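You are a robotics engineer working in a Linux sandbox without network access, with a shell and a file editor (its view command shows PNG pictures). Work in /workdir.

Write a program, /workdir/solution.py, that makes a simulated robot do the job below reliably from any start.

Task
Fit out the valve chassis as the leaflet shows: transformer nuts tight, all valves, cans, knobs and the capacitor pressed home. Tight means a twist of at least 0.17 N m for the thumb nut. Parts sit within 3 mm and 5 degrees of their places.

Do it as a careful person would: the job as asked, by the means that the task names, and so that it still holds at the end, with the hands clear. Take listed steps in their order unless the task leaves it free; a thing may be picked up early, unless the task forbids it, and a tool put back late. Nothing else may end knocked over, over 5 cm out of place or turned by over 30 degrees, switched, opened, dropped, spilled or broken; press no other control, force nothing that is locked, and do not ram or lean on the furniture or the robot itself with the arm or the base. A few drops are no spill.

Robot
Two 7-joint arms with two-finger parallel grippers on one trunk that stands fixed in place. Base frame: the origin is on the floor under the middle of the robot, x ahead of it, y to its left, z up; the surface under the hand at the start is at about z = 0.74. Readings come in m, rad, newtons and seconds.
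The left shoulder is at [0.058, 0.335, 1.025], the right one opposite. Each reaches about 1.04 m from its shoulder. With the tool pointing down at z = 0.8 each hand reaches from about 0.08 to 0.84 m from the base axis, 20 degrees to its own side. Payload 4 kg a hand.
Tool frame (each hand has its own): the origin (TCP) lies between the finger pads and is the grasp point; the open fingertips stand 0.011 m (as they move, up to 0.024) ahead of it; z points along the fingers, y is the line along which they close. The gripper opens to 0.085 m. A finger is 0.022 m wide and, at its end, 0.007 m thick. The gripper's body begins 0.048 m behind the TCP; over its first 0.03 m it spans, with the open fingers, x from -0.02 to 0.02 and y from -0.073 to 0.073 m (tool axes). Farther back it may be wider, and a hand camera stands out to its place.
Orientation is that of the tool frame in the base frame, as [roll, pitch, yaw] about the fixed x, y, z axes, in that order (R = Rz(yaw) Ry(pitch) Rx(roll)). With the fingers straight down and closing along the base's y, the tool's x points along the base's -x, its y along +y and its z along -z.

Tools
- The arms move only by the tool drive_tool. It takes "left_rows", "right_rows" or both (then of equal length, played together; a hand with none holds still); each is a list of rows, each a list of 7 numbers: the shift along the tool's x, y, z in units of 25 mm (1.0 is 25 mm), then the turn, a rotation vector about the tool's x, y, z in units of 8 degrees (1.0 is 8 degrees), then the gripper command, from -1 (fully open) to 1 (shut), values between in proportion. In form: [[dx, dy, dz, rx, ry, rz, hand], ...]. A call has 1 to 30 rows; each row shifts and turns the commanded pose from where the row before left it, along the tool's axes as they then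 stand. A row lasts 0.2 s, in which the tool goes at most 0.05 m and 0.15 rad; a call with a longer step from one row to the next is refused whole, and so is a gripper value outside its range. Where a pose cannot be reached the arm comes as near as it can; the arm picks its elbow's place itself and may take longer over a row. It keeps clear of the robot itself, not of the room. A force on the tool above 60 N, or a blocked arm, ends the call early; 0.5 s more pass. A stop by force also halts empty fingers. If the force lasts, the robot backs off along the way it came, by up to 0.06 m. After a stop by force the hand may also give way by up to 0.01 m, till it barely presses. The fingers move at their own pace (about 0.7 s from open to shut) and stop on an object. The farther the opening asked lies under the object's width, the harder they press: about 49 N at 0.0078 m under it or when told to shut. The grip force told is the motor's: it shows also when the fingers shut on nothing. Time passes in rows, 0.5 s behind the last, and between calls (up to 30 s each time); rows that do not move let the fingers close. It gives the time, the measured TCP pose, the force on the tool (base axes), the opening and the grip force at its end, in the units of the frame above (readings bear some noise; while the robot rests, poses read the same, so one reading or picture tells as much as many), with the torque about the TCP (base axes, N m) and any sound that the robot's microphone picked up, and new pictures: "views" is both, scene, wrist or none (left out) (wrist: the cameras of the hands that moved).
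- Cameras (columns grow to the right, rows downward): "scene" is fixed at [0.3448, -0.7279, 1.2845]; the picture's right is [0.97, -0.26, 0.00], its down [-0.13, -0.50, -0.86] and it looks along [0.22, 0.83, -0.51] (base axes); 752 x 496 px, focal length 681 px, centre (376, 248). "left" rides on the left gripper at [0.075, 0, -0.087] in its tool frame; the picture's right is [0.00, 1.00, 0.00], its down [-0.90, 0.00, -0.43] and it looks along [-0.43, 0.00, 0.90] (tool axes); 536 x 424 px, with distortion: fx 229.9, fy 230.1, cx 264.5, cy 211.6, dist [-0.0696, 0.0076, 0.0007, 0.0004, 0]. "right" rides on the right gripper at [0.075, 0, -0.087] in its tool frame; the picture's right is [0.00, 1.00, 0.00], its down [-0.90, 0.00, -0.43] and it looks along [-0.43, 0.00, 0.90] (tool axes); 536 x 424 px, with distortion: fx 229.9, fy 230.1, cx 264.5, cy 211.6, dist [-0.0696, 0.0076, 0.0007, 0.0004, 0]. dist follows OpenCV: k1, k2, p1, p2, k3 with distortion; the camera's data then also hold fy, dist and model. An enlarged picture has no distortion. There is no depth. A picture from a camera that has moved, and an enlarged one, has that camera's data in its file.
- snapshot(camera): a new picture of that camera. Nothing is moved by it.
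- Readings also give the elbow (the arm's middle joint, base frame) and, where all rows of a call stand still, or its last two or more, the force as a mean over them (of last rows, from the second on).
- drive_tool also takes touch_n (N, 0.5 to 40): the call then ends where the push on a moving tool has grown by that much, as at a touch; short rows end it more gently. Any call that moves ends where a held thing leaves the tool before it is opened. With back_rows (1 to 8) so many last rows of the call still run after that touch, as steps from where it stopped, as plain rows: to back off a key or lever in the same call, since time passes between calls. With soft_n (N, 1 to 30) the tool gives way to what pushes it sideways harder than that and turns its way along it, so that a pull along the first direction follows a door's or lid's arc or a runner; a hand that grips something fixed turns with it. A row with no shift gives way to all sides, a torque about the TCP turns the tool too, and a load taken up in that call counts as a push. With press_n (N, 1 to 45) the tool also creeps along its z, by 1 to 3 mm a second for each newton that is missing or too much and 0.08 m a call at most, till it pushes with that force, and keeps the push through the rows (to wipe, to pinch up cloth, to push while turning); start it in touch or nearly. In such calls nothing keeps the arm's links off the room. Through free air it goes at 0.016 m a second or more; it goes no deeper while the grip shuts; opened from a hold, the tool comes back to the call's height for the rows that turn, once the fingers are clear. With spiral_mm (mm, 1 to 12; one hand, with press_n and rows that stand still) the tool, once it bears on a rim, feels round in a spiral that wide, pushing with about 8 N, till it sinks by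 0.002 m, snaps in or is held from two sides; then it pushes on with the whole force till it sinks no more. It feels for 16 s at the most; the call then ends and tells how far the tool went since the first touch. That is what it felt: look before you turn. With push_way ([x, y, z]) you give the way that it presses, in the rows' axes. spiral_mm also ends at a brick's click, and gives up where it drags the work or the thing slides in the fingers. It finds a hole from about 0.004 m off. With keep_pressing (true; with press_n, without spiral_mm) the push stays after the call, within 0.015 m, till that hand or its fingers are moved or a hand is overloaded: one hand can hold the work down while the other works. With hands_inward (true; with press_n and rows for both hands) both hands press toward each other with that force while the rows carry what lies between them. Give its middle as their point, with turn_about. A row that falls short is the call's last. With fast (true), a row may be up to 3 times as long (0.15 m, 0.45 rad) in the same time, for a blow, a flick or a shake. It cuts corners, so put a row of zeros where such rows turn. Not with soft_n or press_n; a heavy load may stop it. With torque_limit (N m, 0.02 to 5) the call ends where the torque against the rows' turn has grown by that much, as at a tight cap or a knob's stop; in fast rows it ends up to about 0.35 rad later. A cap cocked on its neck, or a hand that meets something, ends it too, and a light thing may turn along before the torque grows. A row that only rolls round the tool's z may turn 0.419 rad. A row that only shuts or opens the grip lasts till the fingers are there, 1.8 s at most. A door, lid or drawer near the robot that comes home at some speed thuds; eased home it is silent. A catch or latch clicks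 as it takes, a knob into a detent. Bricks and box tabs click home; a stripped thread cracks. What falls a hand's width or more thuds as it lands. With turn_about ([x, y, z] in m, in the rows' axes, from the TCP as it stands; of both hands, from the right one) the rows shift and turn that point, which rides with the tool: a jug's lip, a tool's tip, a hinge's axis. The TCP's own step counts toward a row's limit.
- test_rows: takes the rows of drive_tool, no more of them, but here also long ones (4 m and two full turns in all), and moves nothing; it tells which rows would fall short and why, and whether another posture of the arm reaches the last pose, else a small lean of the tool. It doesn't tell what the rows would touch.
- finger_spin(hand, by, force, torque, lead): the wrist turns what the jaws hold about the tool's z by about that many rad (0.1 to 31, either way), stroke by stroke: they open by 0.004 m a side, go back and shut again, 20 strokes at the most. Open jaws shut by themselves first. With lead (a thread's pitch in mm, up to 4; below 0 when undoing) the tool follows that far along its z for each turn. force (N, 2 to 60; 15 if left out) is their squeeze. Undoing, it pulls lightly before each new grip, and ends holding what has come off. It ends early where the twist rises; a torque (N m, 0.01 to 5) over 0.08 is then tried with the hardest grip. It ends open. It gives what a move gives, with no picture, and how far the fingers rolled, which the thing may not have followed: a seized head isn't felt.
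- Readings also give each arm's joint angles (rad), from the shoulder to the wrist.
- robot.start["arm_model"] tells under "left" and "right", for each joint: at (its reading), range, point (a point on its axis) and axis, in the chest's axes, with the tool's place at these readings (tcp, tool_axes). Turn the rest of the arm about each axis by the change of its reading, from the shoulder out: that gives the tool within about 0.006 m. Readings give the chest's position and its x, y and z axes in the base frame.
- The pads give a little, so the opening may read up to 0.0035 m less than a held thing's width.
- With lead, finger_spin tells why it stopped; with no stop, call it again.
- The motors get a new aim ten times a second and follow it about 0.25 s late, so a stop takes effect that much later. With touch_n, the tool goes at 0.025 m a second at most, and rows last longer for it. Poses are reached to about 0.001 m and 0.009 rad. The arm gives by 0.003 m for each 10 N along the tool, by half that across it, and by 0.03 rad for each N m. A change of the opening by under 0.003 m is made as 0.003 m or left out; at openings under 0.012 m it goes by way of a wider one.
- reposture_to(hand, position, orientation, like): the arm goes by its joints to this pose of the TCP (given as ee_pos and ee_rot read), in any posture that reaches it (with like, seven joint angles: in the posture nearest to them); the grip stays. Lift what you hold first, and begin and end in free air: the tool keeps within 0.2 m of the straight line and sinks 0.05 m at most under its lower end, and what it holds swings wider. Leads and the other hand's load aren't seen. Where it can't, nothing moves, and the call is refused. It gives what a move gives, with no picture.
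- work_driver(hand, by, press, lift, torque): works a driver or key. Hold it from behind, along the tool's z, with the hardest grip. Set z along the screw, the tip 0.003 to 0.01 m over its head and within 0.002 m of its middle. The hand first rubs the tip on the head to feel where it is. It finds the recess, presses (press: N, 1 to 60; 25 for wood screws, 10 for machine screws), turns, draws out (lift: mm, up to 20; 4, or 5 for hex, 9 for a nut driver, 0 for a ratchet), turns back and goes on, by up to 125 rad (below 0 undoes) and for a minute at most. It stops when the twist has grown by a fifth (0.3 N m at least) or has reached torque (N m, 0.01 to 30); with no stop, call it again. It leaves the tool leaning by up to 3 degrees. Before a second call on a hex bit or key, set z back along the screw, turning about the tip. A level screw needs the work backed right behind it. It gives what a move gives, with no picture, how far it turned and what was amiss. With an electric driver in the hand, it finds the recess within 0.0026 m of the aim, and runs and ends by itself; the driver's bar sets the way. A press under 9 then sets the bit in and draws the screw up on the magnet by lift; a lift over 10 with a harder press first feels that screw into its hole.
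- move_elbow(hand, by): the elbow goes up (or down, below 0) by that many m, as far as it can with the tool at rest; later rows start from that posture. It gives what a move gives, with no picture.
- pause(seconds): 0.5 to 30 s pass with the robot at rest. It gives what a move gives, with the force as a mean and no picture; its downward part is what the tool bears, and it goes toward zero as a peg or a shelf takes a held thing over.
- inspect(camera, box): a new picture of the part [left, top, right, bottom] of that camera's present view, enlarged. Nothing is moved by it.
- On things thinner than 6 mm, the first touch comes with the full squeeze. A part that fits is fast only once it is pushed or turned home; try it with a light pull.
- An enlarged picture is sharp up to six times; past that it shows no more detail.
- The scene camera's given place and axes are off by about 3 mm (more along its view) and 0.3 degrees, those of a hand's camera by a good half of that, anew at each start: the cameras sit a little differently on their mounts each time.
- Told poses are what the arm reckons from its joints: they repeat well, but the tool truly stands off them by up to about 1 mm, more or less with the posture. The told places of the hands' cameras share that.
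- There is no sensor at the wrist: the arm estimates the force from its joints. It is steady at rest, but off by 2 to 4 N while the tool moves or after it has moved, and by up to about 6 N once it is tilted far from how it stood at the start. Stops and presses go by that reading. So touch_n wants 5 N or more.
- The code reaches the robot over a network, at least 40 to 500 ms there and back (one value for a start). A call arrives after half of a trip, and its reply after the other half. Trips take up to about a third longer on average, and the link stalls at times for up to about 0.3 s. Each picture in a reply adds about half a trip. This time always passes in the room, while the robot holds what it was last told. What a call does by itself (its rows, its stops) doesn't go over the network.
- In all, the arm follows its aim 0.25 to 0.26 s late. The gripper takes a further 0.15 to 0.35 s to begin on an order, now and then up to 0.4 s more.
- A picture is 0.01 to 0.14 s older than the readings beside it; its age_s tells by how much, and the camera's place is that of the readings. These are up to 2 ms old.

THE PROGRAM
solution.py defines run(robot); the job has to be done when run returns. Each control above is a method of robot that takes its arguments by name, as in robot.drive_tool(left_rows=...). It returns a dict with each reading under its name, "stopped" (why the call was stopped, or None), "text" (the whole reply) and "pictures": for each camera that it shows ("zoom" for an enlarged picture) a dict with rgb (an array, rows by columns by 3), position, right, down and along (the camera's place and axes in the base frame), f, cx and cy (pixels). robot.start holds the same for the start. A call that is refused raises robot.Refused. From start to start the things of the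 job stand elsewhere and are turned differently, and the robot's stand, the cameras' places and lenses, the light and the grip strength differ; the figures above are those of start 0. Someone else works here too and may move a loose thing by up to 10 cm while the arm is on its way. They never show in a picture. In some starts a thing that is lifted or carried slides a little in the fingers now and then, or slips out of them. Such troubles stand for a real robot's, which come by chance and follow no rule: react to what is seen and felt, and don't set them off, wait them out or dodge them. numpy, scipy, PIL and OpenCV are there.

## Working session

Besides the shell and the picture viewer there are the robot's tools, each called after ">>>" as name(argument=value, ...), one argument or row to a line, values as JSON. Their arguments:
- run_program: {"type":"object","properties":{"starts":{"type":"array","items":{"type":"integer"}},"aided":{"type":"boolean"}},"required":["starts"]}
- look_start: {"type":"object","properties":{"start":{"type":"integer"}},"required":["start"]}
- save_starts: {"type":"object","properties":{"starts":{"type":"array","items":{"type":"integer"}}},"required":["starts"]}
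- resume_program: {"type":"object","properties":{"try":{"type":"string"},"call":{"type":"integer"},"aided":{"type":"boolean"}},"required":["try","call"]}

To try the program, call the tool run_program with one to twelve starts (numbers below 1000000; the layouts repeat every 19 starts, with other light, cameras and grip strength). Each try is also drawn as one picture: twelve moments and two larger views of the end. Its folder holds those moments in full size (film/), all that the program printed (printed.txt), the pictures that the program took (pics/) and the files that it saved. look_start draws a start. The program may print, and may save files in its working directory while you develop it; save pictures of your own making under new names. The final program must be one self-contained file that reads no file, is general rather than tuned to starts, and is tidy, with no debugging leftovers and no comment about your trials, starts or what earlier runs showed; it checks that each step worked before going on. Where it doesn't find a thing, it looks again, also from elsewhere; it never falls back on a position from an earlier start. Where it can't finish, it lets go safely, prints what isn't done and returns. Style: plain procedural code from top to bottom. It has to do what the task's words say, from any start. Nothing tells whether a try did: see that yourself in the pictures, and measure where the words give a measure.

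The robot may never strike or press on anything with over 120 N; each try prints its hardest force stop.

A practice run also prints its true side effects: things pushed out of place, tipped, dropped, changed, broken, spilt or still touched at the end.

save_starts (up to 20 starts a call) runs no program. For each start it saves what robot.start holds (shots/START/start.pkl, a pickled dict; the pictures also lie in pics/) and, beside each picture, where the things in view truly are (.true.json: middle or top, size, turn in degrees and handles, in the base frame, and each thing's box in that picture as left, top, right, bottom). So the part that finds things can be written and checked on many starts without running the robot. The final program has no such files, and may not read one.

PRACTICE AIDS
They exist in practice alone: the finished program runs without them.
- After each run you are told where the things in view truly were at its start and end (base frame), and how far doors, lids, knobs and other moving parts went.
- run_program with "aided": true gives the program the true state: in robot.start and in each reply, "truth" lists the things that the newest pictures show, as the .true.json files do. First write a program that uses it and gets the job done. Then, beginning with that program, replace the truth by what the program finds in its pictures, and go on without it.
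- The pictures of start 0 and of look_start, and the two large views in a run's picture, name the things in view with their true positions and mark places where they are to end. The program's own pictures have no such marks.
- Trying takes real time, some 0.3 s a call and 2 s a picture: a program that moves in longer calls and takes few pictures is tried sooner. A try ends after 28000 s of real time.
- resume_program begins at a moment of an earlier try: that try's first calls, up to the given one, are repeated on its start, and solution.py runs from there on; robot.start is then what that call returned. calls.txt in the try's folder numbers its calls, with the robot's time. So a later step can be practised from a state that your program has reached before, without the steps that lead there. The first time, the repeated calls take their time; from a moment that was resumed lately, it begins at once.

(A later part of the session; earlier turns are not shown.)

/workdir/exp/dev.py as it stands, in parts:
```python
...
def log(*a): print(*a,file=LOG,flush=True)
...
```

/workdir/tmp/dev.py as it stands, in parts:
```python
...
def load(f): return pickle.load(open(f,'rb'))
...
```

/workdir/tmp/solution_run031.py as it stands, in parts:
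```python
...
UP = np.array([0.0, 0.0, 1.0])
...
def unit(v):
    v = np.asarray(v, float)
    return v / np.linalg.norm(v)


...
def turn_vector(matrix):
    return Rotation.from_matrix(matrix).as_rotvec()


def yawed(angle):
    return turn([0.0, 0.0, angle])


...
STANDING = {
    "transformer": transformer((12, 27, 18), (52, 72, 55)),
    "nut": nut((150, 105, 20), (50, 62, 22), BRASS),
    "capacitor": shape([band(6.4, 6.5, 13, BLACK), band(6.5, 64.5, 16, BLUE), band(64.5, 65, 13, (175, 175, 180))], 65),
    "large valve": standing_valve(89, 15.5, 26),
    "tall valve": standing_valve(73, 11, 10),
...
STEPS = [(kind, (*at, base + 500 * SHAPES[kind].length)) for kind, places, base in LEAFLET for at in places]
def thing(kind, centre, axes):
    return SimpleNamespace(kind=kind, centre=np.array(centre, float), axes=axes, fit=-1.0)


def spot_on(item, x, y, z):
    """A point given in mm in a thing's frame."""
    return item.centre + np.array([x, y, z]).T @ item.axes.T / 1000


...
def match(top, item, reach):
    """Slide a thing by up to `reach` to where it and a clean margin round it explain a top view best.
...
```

View /workdir/tmp/m.png

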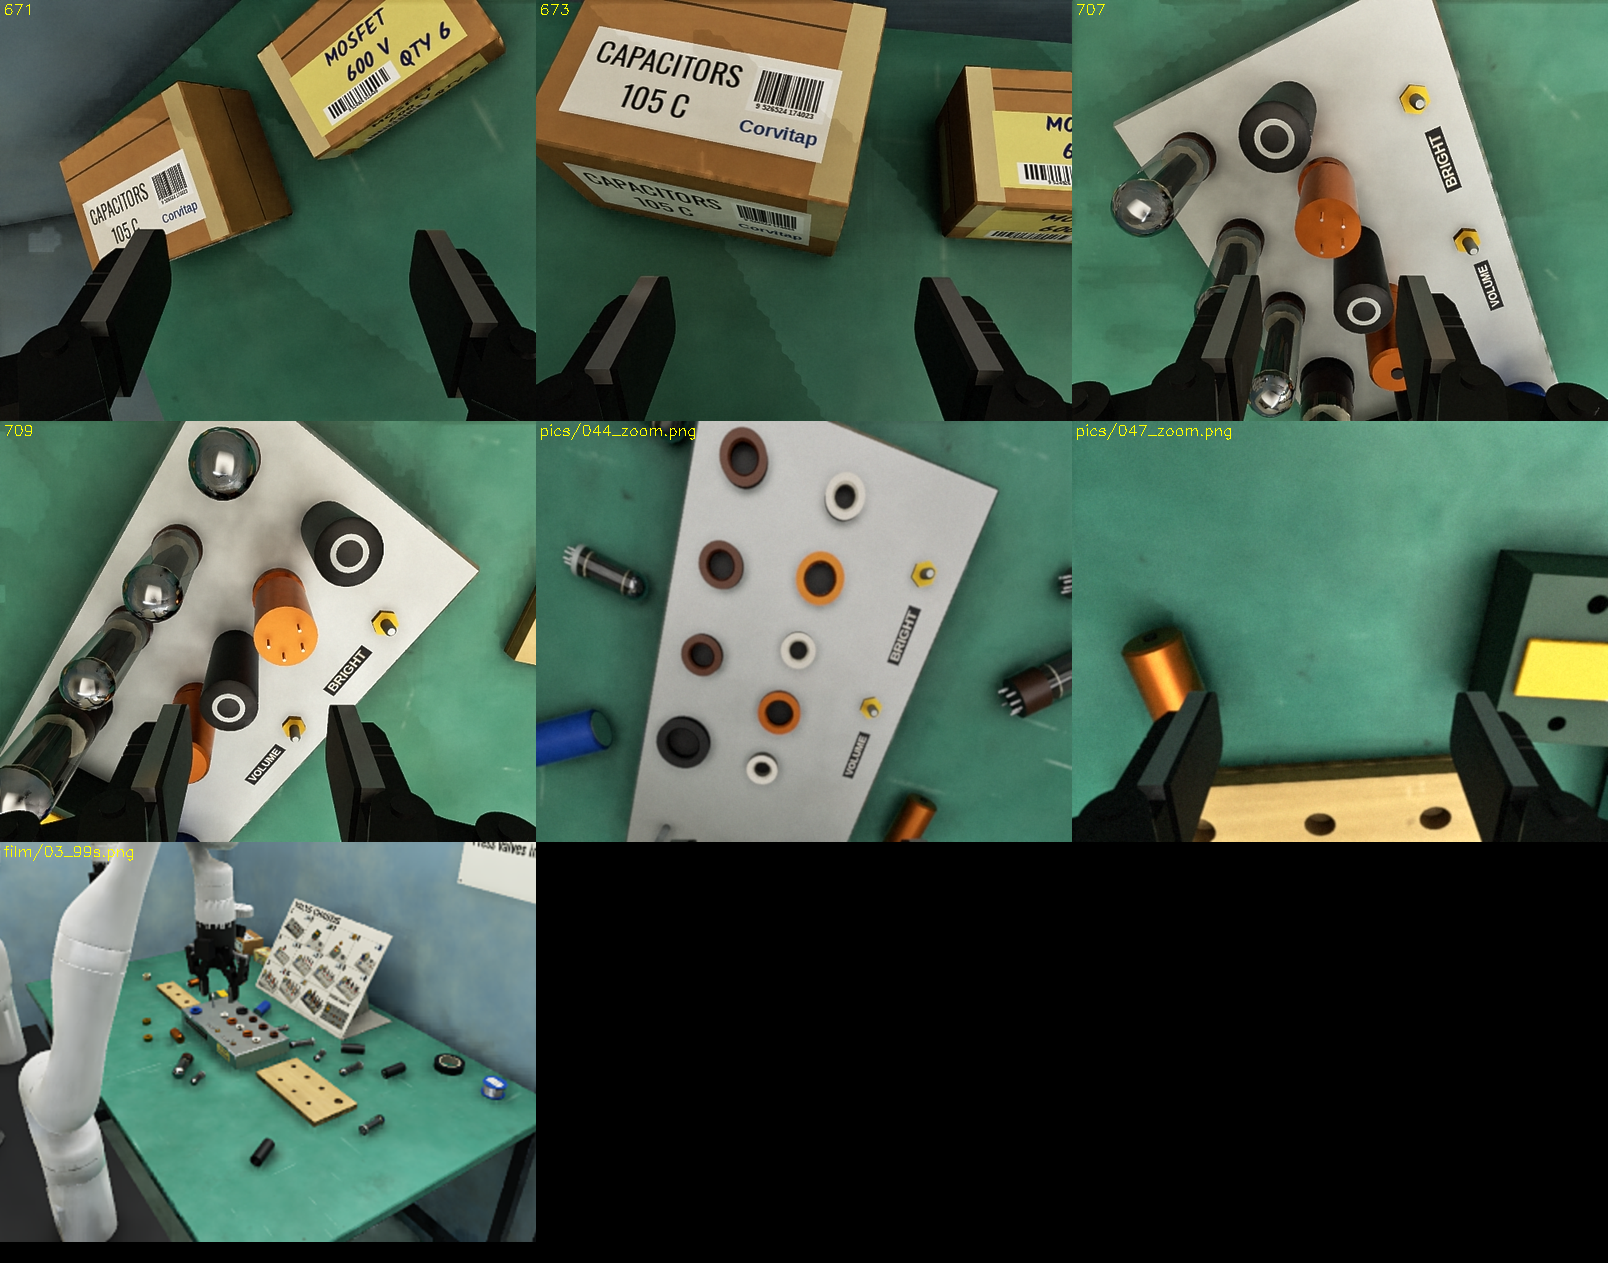

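```bash
cd /workdir
cat > tmp/aim.py <<'E'
exec(open('/workdir/tmp/dev.py').read())
import re
NAME={'capacitor':'smoothing capacitor','coil can':'copper coil can','knob':'control knob','transformer':'mains transformer'}
for d in sorted(glob.glob('/workdir/runs/032_*')):
    L=open(d+'/log.txt').read().split('\n');print(d[-12:])
    for i,l in enumerate(L):
        if l.startswith('=== STEP'): k=int(l.split()[2]);kind,place=STEPS[k]
        if 'approach>look PIC' in l: n=int(l.split()[0]);hand=l.split()[-1];prev=L[i-1]
        m=re.match(r'  home \[(.*?)\] chassis \[(.*?)\] (\S+)',l)
        if not m: continue
        home=np.array(m[1].split(),float);ch=thing('chassis',np.array(m[2].split(),float),yawed(np.radians(float(m[3]))))
        T=load(d+f'/truth{n:03d}.pkl');tc=[t for t in T if 'chassis' in t['name']][0]
        tool=np.array(re.search(hand[0].upper()+r' \[(.*?)\] F',prev)[1].split(),float)
        held=[t for t in T if t['name']==NAME.get(kind,kind) and t['centre'][2]>.85]
        est=spot_on(ch,*place)
        if 'yaw0' not in dir() or d!=d0: d0=d;yaw0=turn_vector(load(sorted(glob.glob(d+'/survey*.pkl'))[0])['chassis'].axes)[2]
        true=spot_on(thing('chassis',[*tc['centre'][:2],.74],yawed(yaw0)),*place)
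        p=load(d+f'/pic{n:03d}.pkl');x=unit((np.array(p['position'])-tool)*[1,1,0]);y=np.cross(-UP,x);f=lambda v:np.round([1000*v@x,1000*v@y],1)
        hold=(np.array(held[0]['centre'])-tool+home-est)*[1,1,0] if held else None
        print(f'  {n:3d} {hand:5s} {kind:14s} socket err',f(est-true),' hold err',f(hold) if held else '-',' total',f(est-true+hold) if held else '-',held[0]['tilt'] if held else '')
E
python3 tmp/aim.py
```

```text
032_start300
   44 left  transformer    socket err [-1.  0.]  hold err [-1. -0.]  total [-2. -0.] 0
   67 left  nut            socket err [-0.7  0.3]  hold err -  total - 
  130 left  nut            socket err [-0.8  0.7]  hold err -  total - 
  158 right capacitor      socket err [-0.1  0.9]  hold err [-0.6 -1.5]  total [-0.7 -0.6] 1
  184 left  large valve    socket err [-0.6 -1. ]  hold err [0.3 0.1]  total [-0.3 -0.8] 0
  204 left  tall valve     socket err [-0.8 -0.6]  hold err [0.4 0.4]  total [-0.4 -0.2] 1
  224 left  tall valve     socket err [-0.9 -0.7]  hold err [0.  0.3]  total [-0.8 -0.4] 0
  244 right tall valve     socket err [0.7 0.3]  hold err [ 0.1 -0.5]  total [ 0.8 -0.2] 1
  264 left  small valve    socket err [-0.8 -0.2]  hold err [0.7 0.5]  total [-0.1  0.3] 1
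  284 left  small valve    socket err [-0.8 -0.5]  hold err [0.2 0.1]  total [-0.6 -0.4] 0
  313 left  small valve    socket err [-0.6 -0.7]  hold err [ 0.6 -0.6]  total [-0.  -1.3] 1
  327 right screening can  socket err [0.1 0.3]  hold err [ 0.3 -1. ]  total [ 0.4 -0.7] 0
  349 left  screening can  socket err [-0.5 -0.3]  hold err [0.3 0.3]  total [-0.1 -0. ] 0
  384 left  screening can  socket err [ 0.1 -0.7]  hold err [0.8 0.4]  total [ 0.8 -0.4] 0
  444 right coil can       socket err [0.  0.7]  hold err [ 0.2 -1.1]  total [ 0.2 -0.5] 2
  510 right coil can       socket err [0.2 0.5]  hold err [-0.1 -0.7]  total [ 0.  -0.1] 0
  524 right knob           socket err [-0.   0.7]  hold err -  total - 
  538 left  knob           socket err [-0.9 -0.9]  hold err [0.2 0.2]  total [-0.7 -0.6] 0
032_start301
   45 left  transformer    socket err [-0.3  0.6]  hold err [ 0.4 -0.6]  total [0.1 0.1] 0
   58 left  nut            socket err [-0.9  0.3]  hold err -  total - 
   87 left  nut            socket err [-1.1  0.6]  hold err -  total - 
  118 right capacitor      socket err [-0.5  0.1]  hold err [-0.1 -0.5]  total [-0.6 -0.4] 1
  138 left  large valve    socket err [-1.   0.3]  hold err [0.1 1.1]  total [-0.9  1.4] 2
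  174 left  tall valve     socket err [-0.7  0.3]  hold err [-0.3  0.1]  total [-1.   0.3] 1
  194 right tall valve     socket err [ 0.3 -0.2]  hold err [-0.5 -0.8]  total [-0.2 -1. ] 1
  226 left  tall valve     socket err [-0.7 -0.1]  hold err [-0.1 -0.3]  total [-0.8 -0.4] 1
  246 right small valve    socket err [-0.3 -0.1]  hold err [-0.5 -0.5]  total [-0.8 -0.5] 1
  266 left  small valve    socket err [-1.1  0.4]  hold err [0.4 0.3]  total [-0.7  0.7] 1
  285 left  small valve    socket err [-0.9  0.7]  hold err [0.1 0. ]  total [-0.8  0.8] 1
  307 left  screening can  socket err [-0.7  0.4]  hold err [-0.3  0.4]  total [-1.1  0.8] 0
  329 right screening can  socket err [-0.1 -0.4]  hold err [ 0.5 -0.4]  total [ 0.5 -0.8] 0
  363 left  screening can  socket err [-1.2  1.1]  hold err [-0.6 -0.4]  total [-1.8  0.7] 1
  387 right coil can       socket err [-0.5 -0.2]  hold err [ 0.4 -0.2]  total [-0.1 -0.4] 0
  411 right coil can       socket err [-0.4 -0.1]  hold err [0.1 0.1]  total [-0.3 -0.1] 0
  425 left  knob           socket err [-1.5  0.7]  hold err -  total - 
  439 left  knob           socket err [-1.   1.1]  hold err [0.5 0.1]  total [-0.6  1.2] 1
032_start304
   44 left  transformer    socket err [ 0.7 -0.9]  hold err [-0.8 -0.4]  total [-0.  -1.3] 0
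   57 left  nut            socket err [ 0.  -0.1]  hold err -  total - 
   78 left  nut            socket err [-0.5 -0.3]  hold err -  total - 
  104 right capacitor      socket err [-3.6  1.1]  hold err [ 0.1 -0.9]  total [-3.5  0.2] 0
  196 right capacitor      socket err [-3.6  1.2]  hold err [-0.5 -0.5]  total [-4.1  0.7] 0
  258 left  large valve    socket err [-0.3  0.5]  hold err [0.5 0. ]  total [0.2 0.5] 1
  277 left  tall valve     socket err [-0.4  0.5]  hold err [0.1 0. ]  total [-0.3  0.5] 1
  331 right tall valve     socket err [-2.1  0.7]  hold err [0.4 0.2]  total [-1.7  0.9] 0
  350 left  tall valve     socket err [-1.1  0.8]  hold err [ 0.8 -0.1]  total [-0.2  0.7] 1
  372 right small valve    socket err [-3.1  0.1]  hold err [-0.  -0.4]  total [-3.1 -0.3] 1
  392 right small valve    socket err [-3.2  0.8]  hold err [ 0.2 -0.2]  total [-3.   0.6] 1
  422 left  small valve    socket err [-1.2  0.8]  hold err [ 1.2 -0. ]  total [-0.   0.7] 2
  445 right screening can  socket err [-2.2 -0.5]  hold err [-0.4 -0.4]  total [-2.6 -0.9] 0
  469 right screening can  socket err [-2.4 -0. ]  hold err [-0.  -0.8]  total [-2.4 -0.8] 0
  494 left  screening can  socket err [-1.   0.7]  hold err [0.7 0.2]  total [-0.3  1. ] 0
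  516 right coil can       socket err [-1.9  1.1]  hold err [-0.7 -0.6]  total [-2.6  0.5] 1
  573 right coil can       socket err [-0.9 -1.8]  hold err [0.  0.4]  total [-0.9 -1.4] 180
032_start306
   43 left  transformer    socket err [ 0.1 -1. ]  hold err [0.5 1. ]  total [ 0.6 -0. ] 0
   56 left  nut            socket err [-0.3  0.1]  hold err -  total - 
   75 left  nut            socket err [-0.5  0.2]  hold err -  total - 
  102 right capacitor      socket err [0.9 0. ]  hold err [0.5 0.3]  total [1.5 0.3] 0
  123 left  large valve    socket err [-0.3 -0.3]  hold err [-0.1  0.1]  total [-0.3 -0.1] 1
  143 left  tall valve     socket err [-0.4 -0.4]  hold err [0.2 0.4]  total [-0.1 -0. ] 1
  162 left  tall valve     socket err [-0.8  0. ]  hold err [0.1 0.2]  total [-0.7  0.2] 1
  181 left  tall valve     socket err [-0.7  0.1]  hold err [-0.2  1.1]  total [-0.9  1.2] 1
  201 left  small valve    socket err [-0.4 -0.2]  hold err [-0.   0.5]  total [-0.5  0.3] 1
  220 left  small valve    socket err [-0.7 -0.2]  hold err [-0.1  0.7]  total [-0.9  0.6] 2
  240 right small valve    socket err [ 0.5 -0.3]  hold err [1.2 0.4]  total [1.6 0.1] 1
  277 left  screening can  socket err [-0.9 -0.2]  hold err [-0.2  0.5]  total [-1.1  0.3] 0
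  299 left  screening can  socket err [-0.9 -0.3]  hold err [0.3 0.6]  total [-0.6  0.4] 0
  322 left  screening can  socket err [-0.9  0. ]  hold err [-0.7 -0.1]  total [-1.5 -0. ] 0
  346 left  coil can       socket err [-0.8  0.4]  hold err [-0.3 -0.1]  total [-1.2  0.4] 0
  368 right coil can       socket err [ 0.6 -0.2]  hold err [ 0.4 -0.3]  total [ 1.  -0.4] 0
  383 left  knob           socket err [-1.2 -0.4]  hold err [0.8 1.2]  total [-0.4  0.8] 1
  397 left  knob           socket err [-0.3 -0.5]  hold err -  total - 
032_start309
   44 left  transformer    socket err [ 0.5 -0.3]  hold err [-1.2  0.5]  total [-0.7  0.2] 0
   57 left  nut            socket err [ 0.3 -0.1]  hold err -  total - 
   75 left  nut            socket err [ 0.  -0.5]  hold err -  total - 
  142 right capacitor      socket err [ 0.6 -0.8]  hold err [0.3 0.3]  total [ 1.  -0.5] 1
  163 left  large valve    socket err [-0.1 -0.4]  hold err [-0.2  0. ]  total [-0.3 -0.3] 1
  184 left  tall valve     socket err [-0.2 -0.3]  hold err [0.2 0.3]  total [ 0.  -0.1] 1
  205 left  tall valve     socket err [ 0.4 -0.5]  hold err [-0.2 -0. ]  total [ 0.2 -0.6] 1
  228 right tall valve     socket err [ 1.3 -1. ]  hold err [ 0.2 -0.2]  total [ 1.5 -1.2] 0
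  248 right small valve    socket err [ 0.4 -1.4]  hold err [0.3 0.3]  total [ 0.6 -1. ] 1
  267 left  small valve    socket err [-0.1 -0.6]  hold err [-0.7  0.6]  total [-0.8  0. ] 1
  286 left  small valve    socket err [-0.1 -0.3]  hold err [-0.  -0.3]  total [-0.2 -0.7] 1
  308 left  screening can  socket err [-0.1 -1. ]  hold err [-0.4  0.1]  total [-0.5 -1. ] 0
  329 left  screening can  socket err [-0.6 -0.5]  hold err [-0.2 -0.3]  total [-0.8 -0.8] 0
  354 left  screening can  socket err [-0.4 -0. ]  hold err [-0.4  0.9]  total [-0.8  0.9] 1
  379 right coil can       socket err [ 1.  -1.1]  hold err [0.1 0.8]  total [ 1.2 -0.3] 1
  403 right coil can       socket err [ 1.  -1.2]  hold err [0.6 0.5]  total [ 1.7 -0.7] 0
  417 left  knob           socket err [-0.8 -0.5]  hold err [-0.5  0.3]  total [-1.2 -0.2] 0
  431 left  knob           socket err [-0.5  0.9]  hold err -  total - 
032_start311
   43 left  transformer    socket err [0.9 0.2]  hold err [-0.7 -0.8]  total [ 0.3 -0.5] 0
   56 left  nut            socket err [-0.   0.4]  hold err -  total - 
  155 left  nut            socket err [-0.3  0.1]  hold err -  total - 
  187 right capacitor      socket err [ 0.8 -2.7]  hold err [-0.7  0.4]  total [ 0.1 -2.3] 0
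  242 left  large valve    socket err [-0.5  0. ]  hold err [ 0.4 -1. ]  total [-0.1 -0.9] 3
  270 left  tall valve     socket err [-0.4  0. ]  hold err [ 0.  -0.5]  total [-0.4 -0.4] 1
  289 left  tall valve     socket err [-0.6 -0.2]  hold err [-0.   0.9]  total [-0.6  0.7] 1
  308 left  tall valve     socket err [-0.7 -0.5]  hold err [ 0.4 -0.3]  total [-0.4 -0.8] 0
  328 left  small valve    socket err [-0.4  0.6]  hold err [0.6 0.6]  total [0.2 1.2] 2
  347 left  small valve    socket err [-0.8  0.1]  hold err [ 0.9 -0.3]  total [ 0.1 -0.2] 1
  369 left  small valve    socket err [-0.7  1. ]  hold err [0.7 0.1]  total [-0.1  1.1] 1
  390 left  screening can  socket err [-0.5 -0.3]  hold err [-0.   0.2]  total [-0.5 -0.1] 0
  412 left  screening can  socket err [-0.4  0.1]  hold err [ 1.1 -0.4]  total [ 0.7 -0.4] 0
  482 left  screening can  socket err [-0.7  0.5]  hold err [-0.3 -0.2]  total [-1.   0.4] 0
  506 right coil can       socket err [-1.6 -2.4]  hold err [0.3 0.8]  total [-1.3 -1.6] 1
  545 left  coil can       socket err [-0.6  0.3]  hold err [0.6 0.1]  total [-0.   0.3] 0
  559 left  knob           socket err [-0.4  1.2]  hold err -  total - 
  573 left  knob           socket err [-0.2  0.1]  hold err [-1.7 -0. ]  total [-1.9  0. ] 0
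```

```bash
cd /workdir; ls; wc -l src/*.py; md5sum solution.py tmp/solution_run031.py
```

```text
__pycache__
build.sh
data
exp
pics
runs
shots
solution.py
src
start0
tmp
   85 src/10_head.py
  197 src/15_models.py
  282 src/20_arm.py
  151 src/30_camera.py
  356 src/40_find.py
  114 src/50_look.py
  244 src/60_plan.py
  285 src/70_act.py
   72 src/90_run.py
 1786 total
410aefdeaeda1c984eedce98f7b8ea58  solution.py
9e2e312ae8494573c5ed1665e5c6f4c4  tmp/solution_run031.py
```

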